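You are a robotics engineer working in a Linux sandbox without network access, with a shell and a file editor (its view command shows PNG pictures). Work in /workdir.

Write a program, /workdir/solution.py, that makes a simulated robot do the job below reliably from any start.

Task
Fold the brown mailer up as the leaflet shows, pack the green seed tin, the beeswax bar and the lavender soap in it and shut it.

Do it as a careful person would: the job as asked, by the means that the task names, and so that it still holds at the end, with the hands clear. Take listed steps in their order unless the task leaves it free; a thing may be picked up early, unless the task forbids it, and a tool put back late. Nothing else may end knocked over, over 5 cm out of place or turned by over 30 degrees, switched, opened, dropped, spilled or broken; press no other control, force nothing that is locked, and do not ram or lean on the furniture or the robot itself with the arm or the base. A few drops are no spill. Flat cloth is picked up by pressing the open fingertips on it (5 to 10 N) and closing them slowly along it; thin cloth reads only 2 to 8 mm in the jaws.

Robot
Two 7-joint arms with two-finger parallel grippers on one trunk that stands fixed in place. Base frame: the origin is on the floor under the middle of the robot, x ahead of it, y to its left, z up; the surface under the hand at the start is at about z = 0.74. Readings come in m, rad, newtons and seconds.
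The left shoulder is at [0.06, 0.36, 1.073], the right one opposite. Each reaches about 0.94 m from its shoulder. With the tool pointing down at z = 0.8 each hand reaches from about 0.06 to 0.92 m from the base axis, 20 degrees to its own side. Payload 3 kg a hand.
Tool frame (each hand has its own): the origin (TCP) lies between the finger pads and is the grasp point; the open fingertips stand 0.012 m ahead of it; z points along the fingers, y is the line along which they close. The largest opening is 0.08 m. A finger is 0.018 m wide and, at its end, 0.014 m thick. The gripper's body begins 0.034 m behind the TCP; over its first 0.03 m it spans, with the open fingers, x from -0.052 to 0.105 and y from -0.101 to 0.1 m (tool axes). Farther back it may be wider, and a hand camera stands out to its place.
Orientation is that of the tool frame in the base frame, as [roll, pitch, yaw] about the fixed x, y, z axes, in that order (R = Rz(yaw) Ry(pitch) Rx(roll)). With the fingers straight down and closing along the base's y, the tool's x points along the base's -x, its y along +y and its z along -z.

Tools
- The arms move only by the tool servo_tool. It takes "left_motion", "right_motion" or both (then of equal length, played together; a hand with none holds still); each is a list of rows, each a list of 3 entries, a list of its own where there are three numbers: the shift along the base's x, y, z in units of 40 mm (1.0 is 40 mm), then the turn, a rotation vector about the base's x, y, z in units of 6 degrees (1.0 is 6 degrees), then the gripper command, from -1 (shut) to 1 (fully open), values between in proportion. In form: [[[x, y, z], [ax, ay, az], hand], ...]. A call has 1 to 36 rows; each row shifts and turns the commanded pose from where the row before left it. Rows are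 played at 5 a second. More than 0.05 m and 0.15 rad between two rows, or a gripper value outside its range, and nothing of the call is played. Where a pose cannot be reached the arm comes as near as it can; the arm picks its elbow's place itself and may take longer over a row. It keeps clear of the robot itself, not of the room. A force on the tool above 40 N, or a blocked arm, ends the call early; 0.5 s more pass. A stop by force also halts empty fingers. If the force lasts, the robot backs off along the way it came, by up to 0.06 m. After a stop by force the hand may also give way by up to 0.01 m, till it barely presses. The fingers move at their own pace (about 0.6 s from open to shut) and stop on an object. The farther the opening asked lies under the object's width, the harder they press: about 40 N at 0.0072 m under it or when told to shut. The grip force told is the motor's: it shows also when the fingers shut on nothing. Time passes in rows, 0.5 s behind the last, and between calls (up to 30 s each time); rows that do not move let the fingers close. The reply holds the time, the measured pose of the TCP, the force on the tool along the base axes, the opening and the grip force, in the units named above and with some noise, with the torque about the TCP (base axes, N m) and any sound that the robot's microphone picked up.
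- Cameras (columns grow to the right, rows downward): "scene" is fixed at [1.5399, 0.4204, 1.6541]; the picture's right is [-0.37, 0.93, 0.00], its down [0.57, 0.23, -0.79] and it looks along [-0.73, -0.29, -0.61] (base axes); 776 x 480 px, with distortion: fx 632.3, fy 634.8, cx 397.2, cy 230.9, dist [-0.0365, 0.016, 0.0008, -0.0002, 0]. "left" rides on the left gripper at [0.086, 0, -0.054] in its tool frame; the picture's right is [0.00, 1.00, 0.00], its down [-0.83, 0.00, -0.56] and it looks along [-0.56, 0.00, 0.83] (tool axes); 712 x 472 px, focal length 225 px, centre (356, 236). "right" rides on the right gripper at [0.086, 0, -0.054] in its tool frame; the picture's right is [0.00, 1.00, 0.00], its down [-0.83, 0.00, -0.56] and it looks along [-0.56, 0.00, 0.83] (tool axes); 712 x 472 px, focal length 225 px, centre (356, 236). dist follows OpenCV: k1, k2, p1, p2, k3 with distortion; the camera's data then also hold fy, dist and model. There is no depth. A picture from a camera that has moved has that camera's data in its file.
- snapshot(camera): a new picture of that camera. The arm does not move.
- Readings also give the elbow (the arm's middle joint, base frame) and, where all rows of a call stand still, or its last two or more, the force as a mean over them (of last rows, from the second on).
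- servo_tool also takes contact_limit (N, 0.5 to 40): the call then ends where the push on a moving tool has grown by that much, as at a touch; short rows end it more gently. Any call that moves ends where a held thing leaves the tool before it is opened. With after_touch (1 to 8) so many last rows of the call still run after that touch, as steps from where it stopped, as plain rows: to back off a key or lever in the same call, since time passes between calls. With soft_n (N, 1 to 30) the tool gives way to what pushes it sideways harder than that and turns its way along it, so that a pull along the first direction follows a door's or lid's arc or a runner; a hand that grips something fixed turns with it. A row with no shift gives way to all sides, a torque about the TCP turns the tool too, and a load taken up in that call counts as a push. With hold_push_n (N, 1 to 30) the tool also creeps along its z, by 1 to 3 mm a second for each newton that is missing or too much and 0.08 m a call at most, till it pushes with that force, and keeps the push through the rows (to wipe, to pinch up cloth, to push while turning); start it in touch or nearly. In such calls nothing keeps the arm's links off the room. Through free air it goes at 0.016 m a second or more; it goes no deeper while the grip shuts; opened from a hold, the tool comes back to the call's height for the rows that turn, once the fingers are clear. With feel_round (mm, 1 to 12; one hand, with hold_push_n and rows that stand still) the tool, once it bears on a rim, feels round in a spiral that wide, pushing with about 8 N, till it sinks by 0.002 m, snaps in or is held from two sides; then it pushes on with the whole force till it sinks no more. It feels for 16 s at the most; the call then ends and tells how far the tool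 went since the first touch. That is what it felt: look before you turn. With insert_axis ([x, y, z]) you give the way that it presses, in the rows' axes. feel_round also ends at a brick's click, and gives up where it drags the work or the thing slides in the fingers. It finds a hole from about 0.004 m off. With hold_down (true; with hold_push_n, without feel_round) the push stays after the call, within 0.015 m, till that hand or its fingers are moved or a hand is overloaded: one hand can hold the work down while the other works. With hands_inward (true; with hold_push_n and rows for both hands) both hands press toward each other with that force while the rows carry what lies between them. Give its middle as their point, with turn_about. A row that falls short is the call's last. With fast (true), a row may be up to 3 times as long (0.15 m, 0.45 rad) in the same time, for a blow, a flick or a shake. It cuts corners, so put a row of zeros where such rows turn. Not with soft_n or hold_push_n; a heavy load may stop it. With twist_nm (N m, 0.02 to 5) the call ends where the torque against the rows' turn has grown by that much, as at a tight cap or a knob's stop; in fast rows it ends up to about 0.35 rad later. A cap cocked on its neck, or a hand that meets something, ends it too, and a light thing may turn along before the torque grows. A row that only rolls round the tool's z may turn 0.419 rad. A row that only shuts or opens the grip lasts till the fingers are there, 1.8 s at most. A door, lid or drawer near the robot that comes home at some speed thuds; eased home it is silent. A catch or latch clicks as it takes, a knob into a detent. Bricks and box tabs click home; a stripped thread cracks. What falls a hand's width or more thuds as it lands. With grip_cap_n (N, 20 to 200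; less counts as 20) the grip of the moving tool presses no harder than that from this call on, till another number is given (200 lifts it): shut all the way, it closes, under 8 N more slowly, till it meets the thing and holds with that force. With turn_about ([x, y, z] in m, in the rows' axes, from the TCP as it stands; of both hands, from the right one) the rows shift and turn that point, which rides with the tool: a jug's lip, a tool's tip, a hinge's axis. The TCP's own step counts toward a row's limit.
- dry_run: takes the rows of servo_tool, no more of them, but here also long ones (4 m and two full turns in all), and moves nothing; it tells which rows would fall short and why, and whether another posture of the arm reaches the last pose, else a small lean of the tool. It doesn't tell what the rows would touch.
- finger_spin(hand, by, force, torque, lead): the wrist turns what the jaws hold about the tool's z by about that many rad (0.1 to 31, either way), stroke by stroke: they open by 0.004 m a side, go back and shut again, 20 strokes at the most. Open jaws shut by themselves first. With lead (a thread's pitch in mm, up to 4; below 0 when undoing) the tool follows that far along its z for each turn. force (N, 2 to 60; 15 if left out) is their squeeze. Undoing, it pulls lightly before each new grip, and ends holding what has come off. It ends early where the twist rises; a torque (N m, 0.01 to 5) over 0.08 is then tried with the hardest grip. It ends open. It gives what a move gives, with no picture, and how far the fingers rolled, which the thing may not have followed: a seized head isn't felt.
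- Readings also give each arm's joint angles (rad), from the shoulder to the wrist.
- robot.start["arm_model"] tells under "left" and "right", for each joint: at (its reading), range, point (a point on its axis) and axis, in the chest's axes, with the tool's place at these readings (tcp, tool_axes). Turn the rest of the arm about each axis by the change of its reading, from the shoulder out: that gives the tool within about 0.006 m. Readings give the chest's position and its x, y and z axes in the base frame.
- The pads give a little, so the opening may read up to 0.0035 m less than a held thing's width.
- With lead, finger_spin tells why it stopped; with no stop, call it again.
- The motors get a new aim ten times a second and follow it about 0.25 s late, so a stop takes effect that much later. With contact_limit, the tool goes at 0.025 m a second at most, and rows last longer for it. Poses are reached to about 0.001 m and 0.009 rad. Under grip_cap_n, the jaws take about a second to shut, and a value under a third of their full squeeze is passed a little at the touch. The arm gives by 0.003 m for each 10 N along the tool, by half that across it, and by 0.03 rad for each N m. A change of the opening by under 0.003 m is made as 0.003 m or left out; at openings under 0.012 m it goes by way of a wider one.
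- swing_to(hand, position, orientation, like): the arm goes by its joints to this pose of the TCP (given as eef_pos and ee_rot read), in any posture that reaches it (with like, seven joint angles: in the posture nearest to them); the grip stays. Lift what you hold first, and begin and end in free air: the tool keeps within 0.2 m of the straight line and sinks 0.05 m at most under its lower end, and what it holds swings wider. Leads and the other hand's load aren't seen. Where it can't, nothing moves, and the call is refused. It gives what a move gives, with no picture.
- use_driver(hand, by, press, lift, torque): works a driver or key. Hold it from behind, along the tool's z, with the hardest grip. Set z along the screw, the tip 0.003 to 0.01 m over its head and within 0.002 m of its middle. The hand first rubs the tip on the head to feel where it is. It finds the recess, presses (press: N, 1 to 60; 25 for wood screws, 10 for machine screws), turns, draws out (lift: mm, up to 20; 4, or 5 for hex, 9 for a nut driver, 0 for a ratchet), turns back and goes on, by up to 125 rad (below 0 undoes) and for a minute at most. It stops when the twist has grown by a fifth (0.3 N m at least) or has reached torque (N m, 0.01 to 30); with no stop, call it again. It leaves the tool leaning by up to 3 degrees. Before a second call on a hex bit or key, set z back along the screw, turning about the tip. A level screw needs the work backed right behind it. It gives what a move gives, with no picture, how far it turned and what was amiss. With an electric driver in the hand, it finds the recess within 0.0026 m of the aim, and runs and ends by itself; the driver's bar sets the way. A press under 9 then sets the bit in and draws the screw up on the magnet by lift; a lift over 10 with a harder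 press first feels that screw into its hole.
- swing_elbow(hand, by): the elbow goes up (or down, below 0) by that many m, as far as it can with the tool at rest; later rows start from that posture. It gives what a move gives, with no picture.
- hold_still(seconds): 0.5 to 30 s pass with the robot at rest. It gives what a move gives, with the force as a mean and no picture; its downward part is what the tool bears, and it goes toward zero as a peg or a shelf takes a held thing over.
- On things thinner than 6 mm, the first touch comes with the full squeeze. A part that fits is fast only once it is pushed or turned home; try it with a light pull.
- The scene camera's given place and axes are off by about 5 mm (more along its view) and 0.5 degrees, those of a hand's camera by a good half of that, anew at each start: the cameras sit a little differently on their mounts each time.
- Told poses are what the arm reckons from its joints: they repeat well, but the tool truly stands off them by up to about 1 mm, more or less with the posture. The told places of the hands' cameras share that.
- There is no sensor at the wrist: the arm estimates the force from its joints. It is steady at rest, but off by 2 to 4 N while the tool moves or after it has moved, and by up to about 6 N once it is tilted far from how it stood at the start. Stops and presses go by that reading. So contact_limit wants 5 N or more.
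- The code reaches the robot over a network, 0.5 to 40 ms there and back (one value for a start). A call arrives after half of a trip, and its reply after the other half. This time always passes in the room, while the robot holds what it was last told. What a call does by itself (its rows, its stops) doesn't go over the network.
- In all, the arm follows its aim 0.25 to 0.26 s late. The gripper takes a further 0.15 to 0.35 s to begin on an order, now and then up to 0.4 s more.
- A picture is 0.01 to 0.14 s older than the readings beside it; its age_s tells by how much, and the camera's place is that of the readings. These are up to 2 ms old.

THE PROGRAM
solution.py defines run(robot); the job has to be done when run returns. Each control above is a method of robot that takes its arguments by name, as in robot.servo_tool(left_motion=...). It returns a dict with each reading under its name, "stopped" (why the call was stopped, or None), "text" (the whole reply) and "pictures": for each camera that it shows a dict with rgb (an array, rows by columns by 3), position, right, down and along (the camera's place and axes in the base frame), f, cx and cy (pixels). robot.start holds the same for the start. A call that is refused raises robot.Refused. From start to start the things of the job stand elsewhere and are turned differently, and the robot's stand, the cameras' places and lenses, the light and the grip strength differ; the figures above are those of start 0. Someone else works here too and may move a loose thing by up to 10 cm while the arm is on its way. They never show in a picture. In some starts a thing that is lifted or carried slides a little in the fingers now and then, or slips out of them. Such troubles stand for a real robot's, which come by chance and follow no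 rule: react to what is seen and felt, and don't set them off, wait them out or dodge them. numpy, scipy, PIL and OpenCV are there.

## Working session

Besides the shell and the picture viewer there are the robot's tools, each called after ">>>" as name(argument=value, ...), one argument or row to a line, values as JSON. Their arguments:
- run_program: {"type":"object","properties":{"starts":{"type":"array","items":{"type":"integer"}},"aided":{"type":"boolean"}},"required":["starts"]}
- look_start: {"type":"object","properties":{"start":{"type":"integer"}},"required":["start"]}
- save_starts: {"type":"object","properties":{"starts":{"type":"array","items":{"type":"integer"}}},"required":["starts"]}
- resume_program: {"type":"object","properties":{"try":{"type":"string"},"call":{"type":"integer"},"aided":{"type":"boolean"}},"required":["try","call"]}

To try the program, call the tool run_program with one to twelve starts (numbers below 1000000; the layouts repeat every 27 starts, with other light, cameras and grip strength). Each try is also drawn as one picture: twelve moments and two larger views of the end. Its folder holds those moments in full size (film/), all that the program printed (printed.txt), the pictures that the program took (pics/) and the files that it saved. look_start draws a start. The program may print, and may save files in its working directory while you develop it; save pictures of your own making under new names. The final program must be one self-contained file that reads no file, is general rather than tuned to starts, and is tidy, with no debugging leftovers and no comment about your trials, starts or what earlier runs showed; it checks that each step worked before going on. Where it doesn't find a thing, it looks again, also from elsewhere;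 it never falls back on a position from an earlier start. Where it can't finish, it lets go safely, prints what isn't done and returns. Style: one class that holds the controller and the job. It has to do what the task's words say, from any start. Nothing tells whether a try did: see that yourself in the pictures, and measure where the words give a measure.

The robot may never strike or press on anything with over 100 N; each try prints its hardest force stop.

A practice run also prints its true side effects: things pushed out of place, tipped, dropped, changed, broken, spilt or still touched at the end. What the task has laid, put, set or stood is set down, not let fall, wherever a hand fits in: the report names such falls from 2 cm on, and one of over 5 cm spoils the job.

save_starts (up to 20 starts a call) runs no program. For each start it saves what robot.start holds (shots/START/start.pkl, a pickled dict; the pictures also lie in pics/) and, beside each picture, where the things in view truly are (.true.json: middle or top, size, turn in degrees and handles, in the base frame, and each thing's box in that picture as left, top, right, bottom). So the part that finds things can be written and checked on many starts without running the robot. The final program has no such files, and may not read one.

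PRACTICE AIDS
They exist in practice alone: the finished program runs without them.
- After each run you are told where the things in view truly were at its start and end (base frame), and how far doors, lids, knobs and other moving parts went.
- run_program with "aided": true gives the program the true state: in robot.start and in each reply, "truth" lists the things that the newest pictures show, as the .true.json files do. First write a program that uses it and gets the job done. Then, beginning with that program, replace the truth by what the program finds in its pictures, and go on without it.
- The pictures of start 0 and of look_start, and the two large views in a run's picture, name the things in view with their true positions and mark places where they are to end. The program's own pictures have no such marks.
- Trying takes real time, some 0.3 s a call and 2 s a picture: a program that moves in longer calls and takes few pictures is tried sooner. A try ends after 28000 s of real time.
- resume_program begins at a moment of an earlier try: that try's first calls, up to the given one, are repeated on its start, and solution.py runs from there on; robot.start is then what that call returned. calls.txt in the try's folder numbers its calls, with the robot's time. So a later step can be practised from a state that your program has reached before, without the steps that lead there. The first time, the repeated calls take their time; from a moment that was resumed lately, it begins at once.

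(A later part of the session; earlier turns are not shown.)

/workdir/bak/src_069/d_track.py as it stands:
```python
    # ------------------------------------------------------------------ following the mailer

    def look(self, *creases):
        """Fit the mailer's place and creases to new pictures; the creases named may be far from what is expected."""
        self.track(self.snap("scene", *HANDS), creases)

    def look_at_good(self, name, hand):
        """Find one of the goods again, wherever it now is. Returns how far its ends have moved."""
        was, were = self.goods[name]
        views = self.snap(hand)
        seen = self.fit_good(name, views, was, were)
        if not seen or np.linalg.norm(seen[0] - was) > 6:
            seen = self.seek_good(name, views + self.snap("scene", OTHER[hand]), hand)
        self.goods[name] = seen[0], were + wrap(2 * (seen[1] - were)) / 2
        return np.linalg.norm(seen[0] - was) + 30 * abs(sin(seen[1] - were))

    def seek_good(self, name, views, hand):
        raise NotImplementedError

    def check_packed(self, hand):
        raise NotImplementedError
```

```bash
cd /workdir && cat src/c_see.py src/d_track.py
```

```text
    # ------------------------------------------------------------------ pictures

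    def view(self, camera, picture):
        """A picture as two log chromas and log brightness, with its camera; the arms are blanked out."""
        light = np.log(cv2.GaussianBlur(picture["rgb"].astype(np.float32), (0, 0), 0.6) + 6)
        red, green, blue = cv2.split(light)
        view = {
            "camera": camera,
            "tone": cv2.merge([red - green, green - blue, green]),
            "place": np.array(picture["position"]) * 1000 - TABLE * UP,
            "axes": np.array([picture["right"], picture["down"], picture["along"]], float),
            "focal": np.array([picture["f"], picture.get("fy", picture["f"])]),
            "centre": np.array([picture["cx"], picture["cy"]]) - 0.5,
            "dist": picture.get("dist", (0, 0, 0, 0, 0)),
        }
        place, axes = self.eye(view)
        arms = np.zeros(green.shape, np.uint8)
        ring = np.c_[cos(np.arange(0, 360, 30)), sin(np.arange(0, 360, 30))]
        for *middle, radius in np.vstack([self.spheres(hand, self.joints(hand), self.opening(hand)) for hand in HANDS]):
            ray, radius = middle - place, radius + 4
            depth = np.linalg.norm(ray)
            if ray @ axes[2] > radius:
                across = np.linalg.svd(ray[None])[2][1:] * radius / np.sqrt(1 - (radius / depth) ** 2)
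                cv2.fillConvexPoly(arms, np.int32(self.project(view, middle + ring @ across)), 1)
        view["tone"][arms > 0] = np.nan
        return view

    def snap(self, *cameras):
        return [self.view(camera, self.robot.snapshot(camera=camera)["pictures"][camera]) for camera in cameras]

    def eye(self, view):
        """Where the camera of a view truly stands and how it is turned, by its calibrated mount."""
        mount = self.mounts[view["camera"]]
        return view["place"] + mount[:3] @ view["axes"], turn(*mount[3:]) @ view["axes"]

    def project(self, view, points):
        place, axes = self.eye(view)
        local = (points - place) @ axes.T
        x, y = np.moveaxis(local[..., :2] / np.maximum(local[..., 2:], 1e-3), -1, 0).clip(-3, 3)
        k1, k2, p1, p2, k3 = view["dist"]
        r = x * x + y * y
        radial = 1 + r * (k1 + r * (k2 + r * k3))
        bent = [x * radial + 2 * p1 * x * y + p2 * (r + 2 * x * x), y * radial + 2 * p2 * x * y + p1 * (r + 2 * y * y)]
        return np.stack(bent, -1) * view["focal"] + view["centre"]

    def scale(self, view, points):
        """Pixels per mm at world points."""
        place, axes = self.eye(view)
        return view["focal"][0] / np.maximum((points - place) @ axes[2], 20)[..., None]

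    @staticmethod
    def sample(view, pixels):
        """The tones at a two-dimensional array of pixels; NaN outside the picture."""
        return cv2.remap(view["tone"], pixels.astype(np.float32), None, cv2.INTER_LINEAR, borderValue=(np.nan,) * 3)

    def plan_view(self, view, height=0.0):
        """The view laid flat on the level plane at this height."""
        return self.sample(view, self.project(view, PLANE + height * UP))

    @staticmethod
    def stencil(shapes, centre, yaw, shape=GRID.shape[:2], origin=GRID[0, 0]):
        """The cells that these outlines cover when they lie at centre, turned by yaw."""
        mask = np.zeros(shape, np.uint8)
        for outline in shapes:
            cells = (np.array(outline, float) @ turn(z=yaw)[:2, :2].T + centre[:2] - origin) / CELL
            cv2.fillPoly(mask, [np.round(cells[:, ::-1] * 16).astype(np.int32)], 1, shift=4)
        return mask > 0

    @staticmethod
    def distance_to(mask):
        return cv2.distanceTransform((~mask).astype(np.uint8), cv2.DIST_L2, 5) * CELL

    @staticmethod
    def at(field, points):
        """The values of an orthophoto map at world points."""
        cells = np.round((points[..., :2] - GRID[0, 0]) / CELL).astype(int).clip(0, np.array(field.shape[:2]) - 1)
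        return field[cells[..., 0], cells[..., 1]]

    @staticmethod
    def oblong(length, width, y=0.0):
        return [(sx * length / 2, y + sy * width / 2) for sx, sy in ((1, 1), (-1, 1), (-1, -1), (1, -1))]

    def match(self, layers, yaws, allowed):
        """The best place and turn of a pattern. Each layer is a map with the outlines it should fill and avoid."""
        reach = max(np.abs(outline).max() for _, inside, _ in layers for outline in inside) * 1.42
        half = int(reach / CELL)
        frame = dict(shape=(2 * half + 1,) * 2, origin=-half * CELL)
        best = (-np.inf, None, None)
        for yaw in yaws:
            score = 0
            for field, inside, without in layers:
                kernel = self.stencil(inside, np.zeros(2), yaw, **frame) & ~self.stencil(without, np.zeros(2), yaw, **frame)
                score += cv2.filter2D(np.float32(field), -1, np.float32(kernel / kernel.sum()), borderType=cv2.BORDER_CONSTANT)
            cell = np.unravel_index(np.where(allowed, score, -9).argmax(), score.shape)
            if score[cell] / len(layers) > best[0]:
                best = (score[cell] / len(layers), np.append(GRID[cell], 0.0), yaw)
        return best

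    # ------------------------------------------------------------------ the table and what stands on it

    def find_blank(self, views):
        """Search the whole table for the flat blank, which is lighter and yellower than the wood."""
        middle = np.linalg.norm(GRID - (600, 80), axis=2) < 350
        card, told = np.zeros((2, *GRID.shape[:2]))
        for view in views:
            tone = self.plan_view(view)
            brown = np.linalg.norm(tone[..., :2] - (0.2, 0.27), axis=2) < 0.17
            if (brown & middle).sum() > 1000:
                tan = (tone[..., 1] - tone[..., 0]) / 0.2 + tone[..., 2] / 0.8
                card += np.where(brown, (2 * (tan - np.percentile(tan[brown & middle], 30)) - 0.5).clip(0, 1), 0)
                told += np.where(brown, 1, 0.2 * np.isfinite(tan))
        card /= np.maximum(told, 0.2)
        outlines = [panel[3] for panel in PANELS.values()]
        grown = [np.add(outline, shift) for outline in outlines for shift in self.oblong(36, 36)]
        score, centre, yaw = self.match([(card, outlines, []), (1 - card, grown, outlines)], range(-180, 180, 3),
                                        np.linalg.norm(GRID, axis=2) < 1000)
        if score < 0.62:
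            return False
        self.state[:3] = *centre[:2], yaw
        return True

    def map_table(self, views):
        """Find the table top, the leaflet and whatever else stands on it."""
        blank = self.distance_to(self.footprint())
        around = (blank > 10) & (blank < 70)
        tones = [self.plan_view(view) for view in views]
        for camera in self.wood:
            seen = np.vstack([tone[around] for view, tone in zip(views, tones) if view["camera"] == camera])
            self.wood[camera] = np.nanmedian(seen, 0) if np.isfinite(seen).any() else self.wood[camera]
        tones = np.array([cv2.GaussianBlur(tone, (3, 3), 0) - self.wood[view["camera"]] for view, tone in zip(views, tones)])
        wood = (np.abs(tones[..., :2]).max(-1) < 0.09) & (np.abs(tones[..., 2] + 0.15) < 0.65)
        self.bare = self.share(wood, tones)
        top = np.uint8((wood.sum(0) >= 2) & (self.bare >= 0.4))
        top = cv2.morphologyEx(top | np.uint8(blank < 8), cv2.MORPH_OPEN, np.ones((7, 7), np.uint8))
        parts = cv2.connectedComponents(top)[1]
        top = parts == self.at(parts, self.centre)
        cells = np.argwhere(top & (blank > 10))[:, ::-1].astype(np.int32)
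        table = cv2.fillConvexPoly(np.zeros(top.shape, np.uint8), cv2.convexHull(cells), 1) > 0
        self.support = self.distance_to(~table)
        self.find_leaflet(views, (blank < 350) & table)
        return table & ~top

    def map_clutter(self, covered):
        """Whatever covers the table is clutter, unless it is one of the goods or the leaflet hides it."""
        width = LEAFLET[0] / 2
        for name, (centre, yaw) in self.goods.items():
            covered &= ~self.stencil([self.oblong(*np.add(GOODS[name][0][:2], 44))], centre, yaw)
        if self.leaflet:
            covered &= ~self.stencil([[(-width - 20, -25), (width + 20, -25), (width + 500, 400), (-width - 500, 400)]], *self.leaflet)
        covered = cv2.morphologyEx(np.uint8(covered & (self.support > 12)), cv2.MORPH_OPEN, np.ones((7, 7), np.uint8))
        self.clutter = self.distance_to(covered > 0)

    def find_leaflet(self, views, allowed):
        """Match the leaflet's white border along its foot, sides and top; it leans away from its foot."""
        def white(height):
            tones = np.array([self.plan_view(view, height) - self.wood[view["camera"]] for view in views])
            return self.share(self.pale(tones), tones)

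        width, depth, height = LEAFLET
        foot, waist, head = white(6), white(height / 3), white(height - 10)
        inner, outer = ([self.oblong(width + more, 10, depth / 3)] for more in (-20, 40))
        sheet = [self.oblong(width, 10, depth / 3)]
        layers = [(foot, [self.oblong(width, 8, 5)], []), (1 - foot, [self.oblong(width, 12, -10)], []),
                  (self.bare, [self.oblong(width, 12, -12)], []), (head, [self.oblong(width, 8, depth - 8)], []),
                  (waist, sheet, inner), (1 - waist, outer, [self.oblong(width + 8, 14, depth / 3)])]
        score, centre, yaw = self.match(layers, range(-180, 180, 2), allowed)
        self.leaflet = (centre, yaw) if score > 0.55 else None

    @staticmethod
    def share(test, tones):
        """Of the views that show each cell, the share in which it passes a test."""
        return test.sum(0) / np.maximum(np.isfinite(tones[..., 0]).sum(0), 1)

    @staticmethod
    def pale(tones):
        return (tones[..., 0] + tones[..., 1] < -0.22) & (tones[..., 2] > 0.15)

    @staticmethod
    def coloured(tones, name):
        """Where tones, taken against the table's, have the colour of one of the goods."""
        _, chroma, least, _ = GOODS[name]
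        strength = tones[..., chroma] / least
        return (strength > 1) & (np.abs(tones[..., 1 - chroma]) < 0.15 + 0.12 * strength) & (tones[..., 2] > -1.2)

    def find_good(self, name, views, allowed):
        """Search these views for one of the goods: its colour, in its shape, amid table or card."""
        length, width, height = GOODS[name][0]
        tones = np.array([self.plan_view(view, height) - self.wood[view["camera"]] for view in views])
        whole = self.oblong(length, width)
        band = [self.oblong(26, width + 4)] if name == "beeswax bar" else []
        layers = [(self.share(self.coloured(tones, name), tones), [whole], band)] * 2
        layers += [(self.share(np.abs(tones[..., :2]).max(-1) < 0.13, tones),
                    [self.oblong(length + 44, width + 44)], [self.oblong(length + 20, width + 20)])]
        if band:
            layers += [(self.share(self.pale(tones), tones), [self.oblong(18, width - 8)], [])]
        score, centre, yaw = self.match(layers, range(0, 180, 6), allowed)
        return (centre, yaw) if score > 0.55 else None

    def fit_good(self, name, views, centre, yaw):
        """Fit the outline of one of the goods, a block with rounded edges, to its colour; None where it is not there."""
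        (length, width, height), *_, foot = GOODS[name]
        corners = np.array([(*corner, z) for corner in self.oblong(length - 2 * RR, width - 2 * RR) for z in (foot + RR, height - RR)])
        ways = np.array([cos(np.arange(0, 360, 15)), sin(np.arange(0, 360, 15))])
        seen = []
        for view in views:
            near = self.project(view, (corners * (1.6, 1.9, 1)) @ turn(z=yaw).T + centre)
            if near.min() < -20 or (near.max(0) > np.array(view["tone"].shape[1::-1]) + 20).any():
                continue
            mask = cv2.fillConvexPoly(np.zeros(view["tone"].shape[:2], np.uint8), cv2.convexHull(np.int32(near)), 1)
            area = mask.sum()
            mask = cv2.medianBlur(mask & self.coloured(view["tone"] - self.wood[view["camera"]], name), 3)
            if mask.sum() > 0.09 * area:
                seen.append((view, (np.argwhere(mask)[:, ::-1] @ ways).max(0)))
        if not seen:
            return None

        def misses(place):
            body = corners @ turn(z=place[2]).T + (*place[:2], centre[2])
            return np.concatenate([(self.project(view, body) @ ways + RR * self.scale(view, body)).max(0) - extent for view, extent in seen])

        fit = least_squares(misses, (*centre[:2], yaw), loss="soft_l1")
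        return np.array([*fit.x[:2], centre[2]]), fit.x[2]

    # ------------------------------------------------------------------ following the mailer

    def in_sight(self, view, points):
        """Which of these world points the card does not hide from a camera."""
        eye = self.eye(view)[0]
        clear = np.ones(len(points), bool)
        for name, (spin, shift) in self.folded().items():
            start, end = (points - shift) @ spin, (eye - shift) @ spin
            share = ((3 * (end[2] > 1.5) - start[:, 2]) / (end[2] - start[:, 2]))[:, None]
            hit = start[:, :2] + share * (end[:2] - start[:, :2])
            clear &= (np.abs(share[:, 0] - 0.5) > 0.5) | (hit @ BOUNDS[name][:, :2].T > BOUNDS[name][:, 2]).any(1)
        return clear

    def outline(self, view, points, ahead):
        """Where edges lie in a view: pixels, pixels per mm along them, their normals and pixels per mm across."""
        pixels = self.project(view, points)
        along = self.project(view, ahead) - pixels
        normals = along[..., ::-1] * (1, -1) / (np.linalg.norm(along, axis=-1, keepdims=True) + 1e-9)
        return pixels, along, normals, self.scale(view, points)

    def contrast(self, view, pixels, step):
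        """How clearly, from 0 to 1, a view shows a change across these pixels; NaN where it shows nothing."""
        change = (self.sample(view, pixels + step) - self.sample(view, pixels - step)) ** 2 @ np.float32([CW, CW, 1])
        return change / (change + C0 ** 2)

    def fit(self, views, unsure, scales, learn=False):
        """Draw the model's edges onto those in the views, given how unsure its place and then its creases are.

        With learn, the cameras' mounts are fitted too, against what all earlier views have told of them.
        """
        unknowns = [(self.state, index) for index in range(len(unsure))]
        unknowns += list(itertools.product(self.mounts.values(), range(6))) * learn
        stiffness = block_diag(np.diag(1 / np.square(unsure)), *[self.certainty] * learn)
        moved = np.zeros(len(unknowns))
        offsets, taps = np.linspace(-3, 3, 25), np.linspace(-6, 6, 5)
        for scale in scales:
            points, ahead, beside = self.rims()
            seen = [self.in_sight(view, beside) for view in views]
            lines = [self.outline(view, points[mask], ahead[mask]) for view, mask in zip(views, seen)]
            profiles, widths, rates = [], [], []
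            for view, (pixels, along, normals, size) in zip(views, lines):
                width = np.hypot(scale * size, W0)
                grid = pixels[:, None, None] + (normals * width)[:, None, None] * offsets[:, None, None] + along[:, None, None] * taps[:, None]
                step = (normals * np.maximum(ST, width / 3))[:, None]
                profiles.append(self.contrast(view, grid.reshape(len(grid), -1, 2), step).reshape(grid.shape[:3]).mean(2))
                widths.append(width[:, 0])
            for array, index in unknowns:
                array[index] += 0.1
                nudged = self.rims()[0]
                rates.append(np.concatenate([((self.project(view, nudged[mask]) - line[0]) * line[2]).sum(1)
                                             for view, mask, line in zip(views, seen, lines)]) / 0.1)
                array[index] -= 0.1
            profiles, rates = np.vstack(profiles), np.array(rates).T / np.concatenate(widths)[:, None]
            shown = np.isfinite(profiles).all(1)
            profiles, rates, change = profiles[shown] ** PW, rates[shown], np.zeros(len(unknowns))
            for _ in range(IT):
                pull = profiles * np.exp(-(offsets - (rates @ change)[:, None]) ** 2 / 2)
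                trust = DW / (pull.sum(1) + OUT)
                spread = np.linalg.inv((rates.T * trust * pull.sum(1)) @ rates + stiffness)
                change = spread @ (rates.T @ (trust * (pull @ offsets)) - stiffness @ moved)
            moved += change
            for (array, index), amount in zip(unknowns, change):
                array[index] += amount
        if learn:
            self.certainty = np.linalg.inv(spread[len(unsure):, len(unsure):])

    def calibrate(self, views):
        """Find how the cameras sit on their mounts, from their views of the flat blank."""
        self.mounts = {camera: np.zeros(6) for camera in self.mounts}
        self.certainty = np.diag(1 / np.repeat([5, 0.5, 3, 0.3, 3, 0.3], 3) ** 2)
        self.fit(views, (20, 20, 20), (8, 5, 3, 2, 1, 0.6, 0.6), learn=True)

    def agreement(self, views, scale, shifts=np.zeros((1, 3)), every=1):
        """How well the model's edges lie on those in the views, with the mailer moved by each of these shifts."""
        points, ahead, beside = self.rims()[:, ::every]
        score = np.zeros(len(shifts))
        for view in views:
            seen = self.in_sight(view, beside)
            pixels, _, normals, size = self.outline(view, points[seen] + shifts[:, None], ahead[seen] + shifts[:, None])
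            score += np.nansum(self.contrast(view, pixels, normals * np.hypot(scale * size, 1)) - BASE, 1)
        return score * every

    def search(self, views, reach, swing, step):
        """The likeliest places and turns of the mailer, within so many mm and degrees of what is expected."""
        steps = np.arange(-reach, reach + 1, step)
        shifts = np.array([(x, y, 0.0) for x in steps for y in steps if np.hypot(x, y) <= reach + step])
        expected, found = self.state.copy(), []
        for by in np.arange(-swing, swing + 1, step / 2):
            self.state[2] = expected[2] + by
            scores = self.agreement(views, 0.7 * step, shifts, step - 1)
            found += [(scores[index], np.append(expected[:2] + shifts[index, :2], self.yaw)) for index in np.argsort(-scores)[:3]]
        self.state[:] = expected
        places = []
        for _, place in sorted(found, key=lambda option: -option[0]):
            if all(np.linalg.norm((place - other) * (1, 1, 2)) > 2.5 * step for other in places):
                places.append(place)
        return places[:2]

    def track(self, views, creases):
        """Fit the model to these views from several guesses, and keep the best fit."""
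        expected, places, fits = self.state.copy(), [], []
        unsure = [15, 15, 15] + [0.05 if crease in self.locked else 10 if crease in creases else UN for crease in CREASES]
        for place in [expected[:3], *self.search(views, 24, 8, 4), *self.search(views, 128, 40, 8)]:
            self.state[:] = *place, *expected[3:]
            self.fit(views, unsure[:3], (3, 1.5))
            if any(np.abs(self.state[:3] - other).max() < 1 for other in places):
                continue
            places.append(self.state[:3].copy())
            for crease in creases:
                was, scores = self.angle(crease), {}
                for angle in [was] if crease in self.locked else range(-32, 141, 4):
                    self.expect({crease: angle})
                    scores[angle] = self.agreement(views, 2)[0] - PR * min(abs(angle - was), 40)
                self.expect({crease: max(scores, key=scores.get)})
            self.fit(views, unsure, (2, 1, 0.6))
            fits.append((self.agreement(views, 0.8)[0], self.state.copy()))
        self.fits = fits
        score, self.state[:] = max(fits, key=lambda fit: fit[0])
        if score < LOST:
            self.state[:] = expected
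            raise RuntimeError("the mailer is not to be made out")
        self.fit(views, unsure, (0.6, 0.6), learn=True)

    def look(self, *creases):
        """Fit the mailer's place and creases to new pictures; the creases named may be far from what is expected."""
        self.track(self.snap("scene", *HANDS), creases)

    def look_from(self, x, y, apart, camera):
        """New views, with both hands high on either side of a place."""
        self.move(*[[(np.array([x, y + apart * SIDE[hand], 330]), down(camera * SIDE[hand]))] for hand in HANDS], step=40)
        return self.snap("scene", *HANDS)

    def seek_good(self, name, views):
        """Search the table for one of the goods, in these views and then from other places."""
        for lookout in (None, (420, 0, 200, 135), (640, 50, 180, 45), (400, 50, 330, 90), (380, 0, 180, 40)):
            if lookout:
                if min(tip[2] for tip, _ in self.aim.values()) < 320:
                    self.park(*HANDS)
                views = self.look_from(*lookout)
            found = self.find_good(name, views, self.support > 0)
            found = found and self.fit_good(name, views, *found)
            if found:
                return found
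        raise RuntimeError(f"the {name} is not to be seen")

    def look_at_good(self, name, hand):
        """Find one of the goods again. Returns how far its ends have moved, or the hand in search of it."""
        (was, were), tip = self.goods[name], self.aim[hand][0]
        views = self.snap(hand)
        seen = self.fit_good(name, views, was, were)
        if not seen or np.linalg.norm(seen[0] - was) > 8:
            seen = self.seek_good(name, views + self.snap("scene", OTHER[hand]))
        self.goods[name] = seen[0], were + wrap(2 * (seen[1] - were)) / 2
        return np.linalg.norm(seen[0] - was) + 30 * abs(sin(seen[1] - were)) + np.linalg.norm(self.aim[hand][0] - tip)
```

```bash
cd /workdir && head -c 29000 src/f_fold.py
```

```text
    # ------------------------------------------------------------------ poses about the mailer

    @staticmethod
    def finger_extent(axes, normal):
        """How far the shut fingertips reach from their middle along a direction."""
        return 9.6 * abs(normal @ axes[:, 0]) + 12 * abs(normal @ axes[:, 1])

    @staticmethod
    def on_wall(side, angle, radius, lean, x=0.0, camera=None, extent=8.0):
        """Fingertips against the outside of the front (-1) or back (1) wall, at a radius from its crease."""
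        y = 51.5 + radius * cos(angle) + 1.5 * sin(angle) + extent * cos(lean)
        z = 1.5 + radius * sin(angle) - 1.5 * cos(angle) - extent * sin(lean)
        return np.array([x, side * y, z]), down(90 * side if camera is None else camera, lean * side), 0

    def on_ear(self, side, wall, wall_angle, angle, radius, height, axes):
        """Fingertips against the outside of an ear of the front (-1) or back (1) wall."""
        up = np.array([0, wall * cos(wall_angle), sin(wall_angle)])
        inward = np.array([0, -wall * sin(wall_angle), cos(wall_angle)])
        out = np.array([side, 0, 0])
        normal = out * sin(angle) - inward * cos(angle)
        touch = (side * 90, wall * 51.5, 1.5) + up * height + radius * (out * cos(angle) + inward * sin(angle))
        return touch + normal * (1.5 + self.finger_extent(axes, normal)), axes, 0

    @staticmethod
    def tilted(side, tilt, pose):
        """A pose carried along as one side of the mailer is raised about the opposite edge of its floor."""
        spin, edge = turn(y=-side * tilt), np.array([-side * 93, 0, 0])
        return (edge + spin @ (pose[0] - edge), spin @ pose[1], *pose[2:])

    def on_flap(self, side, outer, bend, radius, lean, deeper=0.0, tilt=0.0, y=0.0, gap=0.0, out=0.0):
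        """The back of a finger against a side flap's inner wall, which is bent against its outer wall."""
        x, z = (93.3, 1.5) + sum(length * np.array([cos(angle), sin(angle)]) for length, angle in (
            (58, outer), (6.9, outer + bend / 2), (radius, outer + bend), (1.5, outer + bend - 90)))
        axes = down(-90, 0, side * lean)
        touch = self.tilted(side, tilt, (np.array([side * x, y, z]), axes))[0]
        return touch + deeper * axes[:, 2] + (12 + gap / 2) * np.array([side * cos(lean), 0, -sin(lean)]) + (side * out, 0, 0), axes, gap

    @staticmethod
    def astride(side, x, z, gap, lean=0.0):
        """The jaws astride a side wall, with the outer finger's pad at x and z."""
        return np.array([side * (x - gap / 2 * cos(lean)), 0, z + gap / 2 * sin(lean)]), down(-90, 0, side * lean)

    @staticmethod
    def on_lid(angle, height):
        """A point up the lid, which stands at an angle, and the ways up it and out of its inside."""
        up = np.array([0, -sin(angle - 1.5), cos(angle - 1.5)])
        return (0, 53, 59.5) + height * up, up, np.array([0, -up[2], up[1]])

    def on_wing(self, side, angle, height, radius, lid, swivel, out=0.0):
        """A corner of the fingertips against the outside of a wing."""
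        point, _, forward = self.on_lid(lid, height)
        outward = np.array([side, 0, 0])
        normal = outward * sin(angle) - forward * cos(angle)
        axes = turn(z=side * swivel) @ down(90 - 90 * side, 0, 42 * side)
        corner = axes @ (np.tanh(4 * normal @ axes) * (9.6, 12, 0))
        touch = point + outward * (82 + out) + radius * (outward * cos(angle) + forward * sin(angle))
        return touch + corner + normal * (1.5 + self.finger_extent(axes, normal) - normal @ corner), axes, 0

    def on_tuck(self, lid, angle, radius, lean, off=0.0, deeper=0.0):
        """An edge of the fingertips on the outside of the tuck flap."""
        _, along, inward = self.on_lid(lid + angle, 0)
        axes = down(-90, -lean)
        touch = self.on_lid(lid, 99.6)[0] + radius * along - (1.5 + off) * inward + (0, deeper, 0)
        return touch + axes @ (-9 * np.tanh(8 * inward @ axes[:, 0]), 0, 0.6), axes, 0

    def round_tuck(self, lid, angle):
        """The jaws on both faces of the tuck flap, from its left corner."""
        along = self.on_lid(lid + angle, 0)[1]
        return self.on_lid(lid, 99.6)[0] + 26 * along + (-58, 0, 0), turn(x=lid + angle - 1.5) @ down(0, 0, -55)

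    def round_front(self, x, camera, lean=0.0, height=38.0):
        """The jaws on both faces of the front wall, from above."""
        angle = np.clip(self.angle("front"), 78, 92)
        return np.array([x, -51.5 - (height + 5) / np.tan(np.radians(angle)), height]), down(camera, angle - 90, lean)

    # ------------------------------------------------------------------ holding and moving the mailer

    def take_hold(self, hand, pose, *then, partner=()):
        """Close the jaws on card at the pose that a function gives, after a close look."""
        def back(distance):
            tip, axes = pose()
            return tip - distance * axes[:, 2], axes, 36

        self.come(hand, raised(back(35), 35), pose(), *then, partner=partner)
        self.look()
        self.work(hand, back(35))
        if self.work(hand, pose(), step=8, contact_limit=7):
            raise RuntimeError("the fingers came down on the card")
        self.grip(hand, 0)
        if not 1.2 < self.opening(hand) < 14:
            raise RuntimeError("the jaws missed the card")

    def front_hold(self, hand):
        side = SIDE[hand]
        return self.round_front(-56 * side, 90 + 90 * side, -30 * side)

    @staticmethod
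    def side_hold(hand):
        return np.array([-90.0 * SIDE[hand], -22, 42]), down(-90, -38)

    def settle(self, poses, outline, yaw):
        """Carry the mailer by its front wall to where these poses can be taken, unless they can be here."""
        yaw = self.yaw if abs(wrap(self.yaw - yaw - 5)) < 18 else yaw
        near = self.centre if yaw == self.yaw else np.array([max(self.work_place[0][0], 560 - yaw / 1.7), self.centre[1], 0])
        place, yaw = self.station(poses, outline, yaw, near, stay=35 * (yaw == self.yaw))
        if np.linalg.norm(place - self.centre) < 13 and yaw == self.yaw:
            return
        by = wrap(yaw - self.yaw)
        options = []
        for hand, camera in itertools.product(HANDS, (0, 180)):
            tip, axes = self.round_front(0, camera)
            way = [((place - self.centre) * t @ turn(z=self.yaw) + turn(z=by * t) @ tip + 7 * UP, turn(z=by * t) @ axes)
                   for t in np.linspace(0, 1, 7)]
            cost = self.effort(hand, [self.world(pose) for pose in way])
            room = min(self.hand_room(*self.world(pose)) for pose in way)
            options.append((cost + 8 * max(0, 15 - room), hand, camera, way))
        _, hand, camera, way = min(options, key=lambda option: option[0])
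        self.park(OTHER[hand], wide=True)
        self.take_hold(hand, lambda: self.round_front(0, camera), *way)
        tip, axes = self.aim[hand]
        by, start = wrap(yaw - self.yaw), self.centre
        way = [(start + (place - start) * t + turn(z=by * t) @ (tip - start), turn(z=by * t) @ axes) for t in np.linspace(0, 1, 7)]
        try:
            stop = self.go(hand, *[raised(pose, 7) for pose in way], way[-1], step=14, sweep=4)
        finally:
            by = turn_between(axes, self.pose(hand)[1])[2]
            self.state[:3] = *(self.pose(hand)[0] + turn(z=by) @ (start - tip))[:2], self.yaw + by
        if stop:
            raise RuntimeError(stop)
        self.let_go(hand)
        self.park(*HANDS)
        self.look()

    # ------------------------------------------------------------------ laying the blank out

    def plan_work(self):
        """Choose where the blank is to lie, and map how far each cell of the table is out of the work's way."""
        circle = [(233 * cos(angle), 37 + 233 * sin(angle), 0) for angle in range(0, 360, 15)]
        poses = {"right": [(PIVOT, down(-90, -8)), self.on_wall(-1, 1, 68, 3, 30), self.on_wall(-1, 1, 66, 0, 30, 0),
                           self.on_wall(-1, 55, 45, 22, 30), self.on_wall(-1, 135, 45, 24, 30)],
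                 "left": [(np.array([-25, 12, 6]), down(90, 22)), self.on_wall(1, 8, 215, 42)]}
        self.work_place = place, yaw = self.station(poses, circle, 0, np.array([560, self.centre[1], 0]), GOODS)
        pivot = place + turn(z=yaw) @ PIVOT
        drag = pivot - self.world((PIVOT, np.eye(3)))[0]
        free = np.any([self.footprint(drag * t) for t in np.linspace(0, 1, 5)], 0)
        free |= self.stencil([self.oblong(110, 420, 210)], place, yaw)
        free |= (np.linalg.norm(GRID - pivot[:2], axis=2) < 233) | self.stencil([self.oblong(220, 470, 20)], place, 0)
        behind = (GRID[..., 0] > place[0]) & (np.abs(GRID[..., 1] - place[1]) < 200)
        self.siding = self.distance_to(free | behind)

    def lay_out(self):
        """Pin the blank with one fingertip, drag it to its place and push it round the pin with the other hand."""
        place, yaw = self.work_place
        goal = place + turn(z=yaw) @ PIVOT
        for _ in range(24):
            pivot = self.centre + turn(z=self.yaw) @ PIVOT
            drag, by = goal - pivot, wrap(yaw - self.yaw)
            there = np.linalg.norm(drag) < 16
            if there and abs(by) < 5:
                break
            hand = "right" if there or self.spare_reach("right", pivot, down(-90, -8)) > 12 else "left"
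            axes = down(90 * SIDE[hand], 8 * SIDE[hand])
            if hand != self.pressing or np.linalg.norm(self.aim[hand][0] - pivot) > 32:
                if self.pressing:
                    self.lift_off(40)
                if self.aim[hand][0][2] > 60 or np.linalg.norm(self.aim[hand][0] - pivot) > 120:
                    self.park(OTHER[hand], wide=hand == "left")
                    pushes = [(goal + 200 * turn(z=angle)[:, 0], down(90)) for angle in (130, 80, 30) if hand == "right"]
                    self.travel(hand, (pivot + 70 * UP, axes, 0), (pivot, axes), (goal, axes), partner=pushes)
                    self.look()
                pivot = self.centre + turn(z=self.yaw) @ PIVOT
                self.go(hand, (pivot + 30 * UP, axes), (pivot + 6 * UP, axes), step=15)
                self.press(hand, 9)
                self.look()
            elif there:
                self.push_round(1.1 * by)
            else:
                self.go(hand, (self.aim[hand][0] + drag * (1.15, 1.15, 0), axes), step=6)
                self.state[:2] += drag[:2]
                self.look()
        if self.pressing:
            self.lift_off(50)
        self.park(*HANDS)
        self.look()

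    def push_round(self, by):
        """One stroke of the left fingertips on an edge of the blank, round the pin of the right ones."""
        sense = np.sign(by)
        pin = self.pose("right")[0] * (1, 1, 0)
        edges = (((188, -47), (0, -1), 70), ((-188, 47), (0, 1), 70), ((81, 224), (1, 0), 45), ((-137, -76), (-1, 0), 40),
                 ((101, -105.7), (0.07, -1), 20), ((-118, 191), (-0.3, 0.95), 14))
        other = self.spheres("right", self.joints("right"))
        options = []
        for (point, normal, most), camera in itertools.product(edges, (60, 90, 120)):
            point, normal = (np.array([sense * x, y, 0]) @ turn(z=-self.yaw) for x, y in (point, normal))
            arm = self.centre + point - pin
            axes, way = down(camera), []
            for angle in np.linspace(0, np.clip(by, -most, most), int(min(abs(by), most) / 6) + 2):
                spin = turn(z=angle)
                tip = pin + spin @ (arm + normal * self.finger_extent(axes, spin @ normal)) + 1.2 * UP
                beside = abs(wrap(bearing(tip - pin) - camera)) < 75 and wrap(bearing(tip - pin) - bearing(pin - SHOULDER["left"]) - 60) > -8
                balls = np.vstack([self.hand_at(tip + rise * UP, axes) for rise in (0, 100)])
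                if not beside or min(self.spare_reach("left", tip, axes), self.hand_room(tip, axes), self.apart(balls, other).min()) < 12:
                    break
                way.append((tip, axes, 0))
                reached = angle
            if len(way) > 1:
                options.append((abs(reached) - self.posture("left", way[::4] + way[-1:])[0] / 5, abs(reached), way, normal))
        if not options:
            raise RuntimeError("no edge of the blank is in reach")
        _, angle, way, normal = max(options, key=lambda option: option[0])
        start, end = ((pose[0] + 10 * turn(z=turned) @ normal, *pose[1:]) for pose, turned in ((way[0], 0), (way[-1], sense * angle)))
        self.travel("left", raised(start, 50), start, *way[::4])
        self.go("left", raised(start, 10), raised(start, 4), start, *way, end, raised(end, 20), (end[0] + (end[0] - pin) / 8 + 90 * UP, end[1]), step=12)
        by = 0.9 * sense * angle
        self.state[:3] = *(pin + turn(z=by) @ (self.centre - pin) - angle / 3.5 * turn(z=by / 2) @ normal)[:2], self.yaw + by
        self.look()

    # ------------------------------------------------------------------ front and back walls

    def pin(self, hand, x, y, axes, force, *then, partner=()):
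        """Come over a point of the mailer, look, and press it on the table."""
        low = np.array([x, y, 11.0]), axes, 0
        self.come(hand, raised(low, 80), low, *then, partner=partner)
        self.look()
        self.work(hand, raised(low, 40), low, step=15)
        self.press(hand, force)

    def fold_front(self):
        """Rub the front wall's edge up off the table, then get under it and bend it well past upright."""
        def rub(angle, radius=55):
            return self.on_wall(-1, angle, radius, -1, 30, 0, 12)

        def bend(angle, radius=45, lean=24):
            return self.on_wall(-1, angle, radius, lean, 30, extent=10)

        self.pin("left", -25, 12, down(90, 22), 19, partner=[rub(0.5), bend(35, 48, 20), bend(138)])
        if self.angle("front") < 6:
            self.come("right", raised(rub(0.5, 66), 60), rub(0.5), rub(28))
            self.look()
            self.work("right", raised(rub(0.5, 66), 10), rub(0.5, 66), step=12)
            self.work("right", rub(0.5), rub(0.5), *map(rub, (4, 8, 15, 22)), rub(28, 54), step=2.5)
            self.wait(3)
            self.work("right", rub(20, 57), rub(10, 70), raised(rub(10, 70), 40), step=6)
            self.expect({"front": 10})
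        start = max(2, self.angle("front") - 20)
        way = [bend(*values) for values in ((2, 53.5, 3), (8, 53.5, 5), (16, 53.5, 8), (25, 52, 14), (35, 48, 20), (55, 45, 22),
                                            (75,), (90,), (105,), (120,), (130,), (138,)) if values[0] >= start]
        outside = bend(start, 70, 3)
        self.come("right", raised(outside, 50), outside, *way[::3])
        self.work("right", raised(outside, 8), outside, step=12)
        self.work("right", *way, step=4.5)
        self.wait(6)
        self.work("right", *map(bend, (120, 100, 80, 60)), bend(60, 90), step=10)
        self.expect({"front": 80})
        self.lift_off(70)
        self.park(*HANDS)
        self.look("front")

    def crease_back(self):
        """The lid is too limp to lift the back wall by, so hold that flat and swing the floor up instead."""
        def swung(angle, lean):
            return np.array([60, 51.5 - 103 * cos(angle) + 34 * sin(lean), 1.5 + 103 * sin(angle) + 34 * cos(lean)]), down(0, lean)

        way = [swung(*values) for values in ((10, -4), (20, -2), (35, 0), (50, 2), (65, 3), (80, 4), (90, 5), (96, 6))]
        presser = np.array([-65.0, 84, 6]), down(90, 22)
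        self.settle({"right": [swung(0, -4), way[-1]], "left": [presser]}, BLANK, 0)
        self.pin("left", *presser[0][:2], presser[1], 18, partner=way[1::2])
        self.take_hold("right", lambda: swung(0, -4), *way[1::2])
        stop = self.work("right", *way, step=8)
        if not stop:
            self.wait(10)
            stop = self.work("right", *way[-3:2:-1], step=8)
        if stop:
            raise RuntimeError(stop)
        self.lift_off(25)
        self.work("left", (np.array([-65, 130, 70]), presser[1]), (np.array([-65, 300, 90]), presser[1]))
        self.work("right", *way[2::-1], swung(0, -4), step=8)
        self.let_go("right", 40)
        self.expect({"front": 52, "back": 45})
        self.park(*HANDS)
        self.look("front", "back")

    def fold_walls(self):
        """Bend the back wall and then the front wall so far over that they spring back to upright."""
        def back(angle, radius=47, lean=42):
            return self.on_wall(1, angle, radius, lean)

        def front(angle, radius=47, lean=42):
            return self.on_wall(-1, angle, radius, lean)

        leaning = down(-90, -22)
        holder = np.array([-10.0, -22, 14]), leaning
        outside = front(32, 70, 22)
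        self.settle({"right": [(np.array([-10, -22, 3]), down(-90)), outside, front(90), front(150, 47, 35)],
                     "left": [back(8, 215), back(160, 47, 26)]}, BLANK, 0)
        under = [back(8, 215), back(10, 150), back(15, 110), back(25, 75)]
        self.pin("right", -10, -22, down(-90), 12, holder, outside, front(90), front(150), partner=[under[0], back(90), back(150)])
        self.press("right", 19, self.world(holder)[1])
        self.come("left", raised(under[0], 160), *under, back(90))
        self.work("left", *under)
        self.work("left", back(40, 55), *map(back, (55, 70, 85, 100, 115, 130, 138, 144, 150)), step=6)
        self.wait(2)
        self.lift_off(14)
        self.work("right", (np.array([-10, -55, 70]), leaning), (np.array([0, -105, 75]), leaning), outside, step=12)
        self.work("left", back(148, 47, 34), back(152, 47, 30), back(156, 47, 28), back(160, 47, 26), step=3, sweep=2.5)
        self.wait(12)
        self.work("left", back(148, 47, 34), back(134), step=6)
        self.work("right", front(42, 55, 26), front(60, 47, 34), *map(front, (75, 90, 110, 125, 135)),
                  front(143, 47, 40), front(149, 47, 37), front(154, 47, 35), step=5, sweep=3)
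        self.wait(12)
        ease = ((130,), (110,), (90,), (70, 50, 34), (45, 65, 25))
        self.move([self.world(back(*values)) for values in ease], [self.world(front(*values)) for values in ease], step=10)
        self.move([self.world(back(30, 110, 35)), self.world(back(40, 200, 25))], [self.world(front(60, 110, 15))])
        self.expect({"front": 86, "back": 85, "lid": -17})
        self.expect({(ear, side): -11 for ear in ("front ear", "back ear") for side in (1, -1)})
        self.park(*HANDS)
        self.look("front", "back", "lid")

    # ------------------------------------------------------------------ ears and side walls

    def fold_ears(self, side):
        """Hold the front wall with one hand and bend both ears of a side in with the other."""
        hand = "right" if side > 0 else "left"

        def back(angle, radius, height, swivel, lean_y, lean_x, wall):
            return self.on_ear(side, 1, wall, angle, radius, height, down(-90 + side * swivel, lean_y, side * lean_x))

        def front(angle, radius, height, lean_y, lean_x):
            return self.on_ear(side, -1, 87, angle, radius, height, down(-90, lean_y, side * lean_x))

        def beside(x, y, z, axes=down(-90 + side * 20, -2, 25 * side)):
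            return np.array([side * x, y, z]), axes, 0

        behind = [beside(175, 30, 100), beside(160, 60, 30), beside(158, 81, 16), beside(135, 81, 15)]
        backs = [back(*values) for values in (
            (15, 43, 14, 20, 0, 25, 85), (30, 41, 14, 15, 2, 25, 88), (45, 40, 14, 5, 0, 25, 88), (60, 39, 14, 0, -8, 25, 88),
            (75, 38, 15, 0, -13, 23, 88), (90, 36, 16, 0, -14, 20, 88), (120, 33, 18, 0, -14, 10, 83),
            (140, 31, 21, 0, -14, 5, 76), (155, 31, 23, 0, -12, 2, 70), (165, 31, 25, 0, -10, 0, 66))]
        fronts = [front(*values) for values in (
            (-28, 38, 24, -3, 18), (0, 36, 24, -3, 18), (30, 35, 24, -3, 20), (60, 34, 24, -3, 22), (90, 34, 24, -3, 22),
            (120, 33, 24, 0, 16), (140, 33, 26, 0, 12), (155, 33, 28, 2, 10), (165, 33, 29, 3, 8))]
        poses = self.roll_poses(side)
        poses[hand] += [behind[2], backs[-1], fronts[0]]
        self.settle(poses, FLAPS, -90)
        way = behind + backs[::3] + fronts[::4]
        self.take_hold(OTHER[hand], partial(self.front_hold, OTHER[hand]), partner=way)
        self.come(hand, *way)
        self.look()
        if self.angle(("back ear", side)) < 80:
            self.work(hand, *behind[1:], step=12)
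            self.work(hand, *backs, step=7)
            self.wait(10)
            self.work(hand, *backs[7:4:-1], beside(120, 8, 25, down(-90, -14, 20 * side)), beside(135, -20, 75, fronts[0][1]), step=9)
            self.expect({("back ear", side): 97, "back": 69})
        if self.angle(("front ear", side)) < 80:
            self.work(hand, raised(fronts[0], 50), fronts[0], step=15)
            self.work(hand, *fronts[1:], step=7)
            self.wait(10)
            self.work(hand, *fronts[6:3:-1], beside(120, -22, 30, fronts[4][1]), beside(135, -30, 100, fronts[4][1]), step=9)
            self.expect({("front ear", side): 98})
        self.let_go(OTHER[hand])
        self.park(*HANDS)
        self.look(("back ear", side), ("front ear", side), "back")

    def right_back_wall(self, hand):
        """Bending the ears has pushed the back wall out: pull it upright again by one of them."""
        side = -SIDE[hand]
        crease = np.array([0, 51.5, 1.5])

        def on_ear(wall):
            spin = turn(x=wall - 69)
            return crease + spin @ (side * 86, -9.5, 40.5), spin @ down(-90, 8)

        wall = self.angle("back")
        self.come(hand, (*raised(on_ear(wall), 55), 28), on_ear(wall), on_ear(97))
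        self.work(hand, on_ear(wall), step=10)
        self.grip(hand, 0, 20)
        self.work(hand, *map(on_ear, np.linspace(wall, 97, 4)), step=4, sweep=4)
        self.wait(8)
        self.grip(hand, 24)
        self.shift(hand, back=45, step=12)
        self.expect({"back": 85, ("back ear", side): 91})

    def roll_poses(self, side):
        hand = "right" if side > 0 else "left"
        return {hand: [self.on_flap(side, 0, 0, 56.4, 25, 10, 10, -22, out=15), self.astride(side, 96, 10, 20)],
                OTHER[hand]: [self.front_hold(OTHER[hand])]}

    def roll_side(self, side):
        """Stand a side flap up, roll it over the ears and press its tab into the slot in the floor."""
        hand = "right" if side > 0 else "left"
        holder = OTHER[hand]
        self.settle(self.roll_poses(side), FLAPS, -90)
        self.take_hold(holder, partial(self.front_hold, holder), partner=self.roll_poses(side)[hand])
        if self.angle("back") < 82:
            self.right_back_wall(hand)

        def flap(*values, **named):
            return self.on_flap(side, *values, **named)

        under = flap(0, 0, 56.4, 25, 10, 10, -22, out=15)
        if self.angle(("outer", side)) < 25:
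            self.come(hand, raised(under, 70), under, flap(60, 40, 44, 18), self.astride(side, 96, 10, 20))
            self.look()
            hold = self.local(self.aim[holder][0]), turn(z=-self.yaw) @ self.aim[holder][1]
            self.move(**{hand: [self.world(under)], holder: [self.world(self.tilted(side, 10, hold))]}, step=12, sweep=2)
            lift = ((0, 0, 10, 10), (10, 2, 11, 7), (20, 8, 11, 3), (30, 15, 11, 0), (42, 24, 11, 0))
            self.move(**{hand: [self.world(flap(outer, bend, 56.4, 25, deeper, tilt, -22)) for outer, bend, deeper, tilt in lift],
                         holder: [self.world(self.tilted(side, values[3], hold)) for values in lift]}, step=6, sweep=1.2)
            over = ((52, 33, 22, -18), (62, 42, 18, -12), (75, 52, 12, -6), (88, 65, 6, 0), (92, 80, 3, 0))
            self.work(hand, *[flap(outer, bend, 44, lean, y=y) for outer, bend, lean, y in over], step=8)
            self.wait(5)
            self.work(hand, flap(75, 62, 44, 10), flap(60, 52, 44, 12), flap(45, 45, 44, 12), flap(45, 45, 44, 12, out=25), step=12)
        else:
            self.come(hand, raised(flap(35, 45, 44, 12, out=35), 80), self.astride(side, 96, 10, 20))
            self.work(hand, flap(35, 45, 44, 12, out=35), step=12)
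        self.work(hand, flap(45, 45, 44, 12, out=25, gap=54), step=12)
        self.grip(hand, 54)
        self.work(hand, *[flap(outer, bend, 46, 12, gap=54) for outer, bend in ((50, 50), (62, 55), (78, 65), (88, 78))], step=8)
        self.work(hand, self.astride(side, 103, 50, 54, 12), self.astride(side, 96.5, 48, 54, 12), step=4)
        for x, z, gap, lean in ((96.5, 38, 52, 6), (96.5, 30, 42, 0), (96.5, 24, 32, 0), (96, 21, 22, 0), (96, 21, 15, 0)):
            self.insist(hand, self.astride(side, x, z, gap, lean), step=4)
            self.grip(hand, gap)
        self.insist(hand, self.astride(side, 95.5, 21, 10), step=4)
        self.grip(hand, 0, 20)
        self.insist(hand, self.astride(side, 95.5, 9, 10), step=1.5)
        self.grip(hand, 24)
        upright = down(-90)
        self.work(hand, (np.array([side * 90, 0, 30]), upright), (np.array([side * 88, 0, 85]), upright), step=10)
        self.grip(hand, 0)
        self.work(hand, (np.array([side * 88, 0, 70]), upright), step=10)
        self.work(hand, (np.array([side * 88, 0, 53]), upright), step=1.2, contact_limit=18)
        self.work(hand, (np.array([side * 88, 0, 100]), upright), step=12)
        square = {(part, side): 90 for part in ("outer", "top", "inner", "front ear", "back ear")}
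        self.expect({**square, "front": 89, "back": 89})
        self.let_go(holder)
        self.park(*HANDS)
        self.look(("outer", side))
        if 80 < self.angle(("outer", side)) < 104:
            self.expect(square)
            self.locked.update(square)

    def insist(self, hand, pose, **options):
        """Go to a pose about the mailer, also where the card slides in the jaws on the way."""
        for _ in range(4):
            if not self.work(hand, pose, **options):
                return

    # ------------------------------------------------------------------ the lid

    def fold_wing(self, side):
        """Hold the far side wall and bend a wing round until it springs back to just inside square."""
        hand = "right" if side > 0 else "left"
        lid = self.angle("lid")

        def wing(*values, **named):
            return self.on_wing(side, *values, **named)

        start = min(-25, self.angle(("wing", side)) - 25)
        behind = [wing(start, 48, 38, lid, 0, out=45), wing(start, 48, 38, lid, 0)]
        way = [wing(*values) for values in (
            (10, 48, 38, lid + 4, 0), (30, 45, 37, lid + 10, -5), (55, 40, 35, lid + 12, -20), (90, 34, 33, -10, -45),
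            (120, 30, 32, -20, -62), (140, 30, 32, -27, -72), (150, 30, 32, -31, -78), (154, 30, 32, -33, -79))]
        self.settle({hand: [behind[0], way[3], way[-1]], OTHER[hand]: [self.side_hold(OTHER[hand])]}, BOX, -90)
        self.take_hold(OTHER[hand], partial(self.side_hold, OTHER[hand]), partner=behind + way[1::2])
        self.come(hand, (np.array([side * 200, -20, 140]), behind[0][1], 0), *behind, *way[1::2])
        self.look()
        self.work(hand, behind[0])
        self.work(hand, behind[1], *way, step=8)
        self.wait(10)
        clear = wing(75, 34, 38, -20, -45)
        self.work(hand, way[5], way[4], wing(90, 34, 33, -20, -45), clear, step=10)
        self.work(hand, (clear[0] + (side * 60, -60, 30), clear[1]))
        self.expect({("wing", side): 96})
        self.let_go(OTHER[hand], 32)
        self.park(*HANDS)
        self.look(("wing", side), "lid")

    def fold_tuck(self):
        """Take the tuck flap by its faces and turn it forward."""
        way = [self.round_tuck(*values) for values in ((-28, 25), (-30, 50), (-30, 75), (-30, 90), (-30, 100))]
        poses = [self.round_tuck(-17, 0), *way[::2]]
        self.settle({"left": poses, "right": [self.side_hold("right")]}, BOX, -90)
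        self.take_hold("right", partial(self.side_hold, "right"), partner=poses)
        self.take_hold("left", lambda: self.round_tuck(self.angle("lid"), self.angle("tuck")), *way[::2])
        self.work("left", *way, step=8, sweep=4.5)
        self.wait(8)
        self.work("left", self.round_tuck(-28, 80), self.round_tuck(-26, 60), step=8, sweep=4.5)
        self.let_go("left")
        self.expect({"tuck": 53})
        self.let_go("right", 32)
        self.park(*HANDS)
        self.look("tuck", "lid")

    def shut(self):
        """Bring the lid down with one hand, steady it with the other while the flap is tucked in, and press it home."""
        def stop(z, y=64.5):
            return np.array([0, y, z]), down(90, 2), 0

        def on_top(z):
            return np.array([0, -37, z]), down(-90, -25), 0

        self.settle({"right": [self.on_tuck(-17, 53, 30, 0, 50), self.on_tuck(52, 118, 30, 30), on_top(60)],
                     "left": [stop(11), stop(130, 100)]}, BOX, 0)
        lid, tuck = self.angle("lid"), self.angle("tuck")
        sweep = [self.on_tuck(*values) for values in ((lid, tuck, 34, 0), (lid + 8, tuck + 9, 34, 0), (4, 70, 34, 0), (20, 76, 34, 0),
   
```

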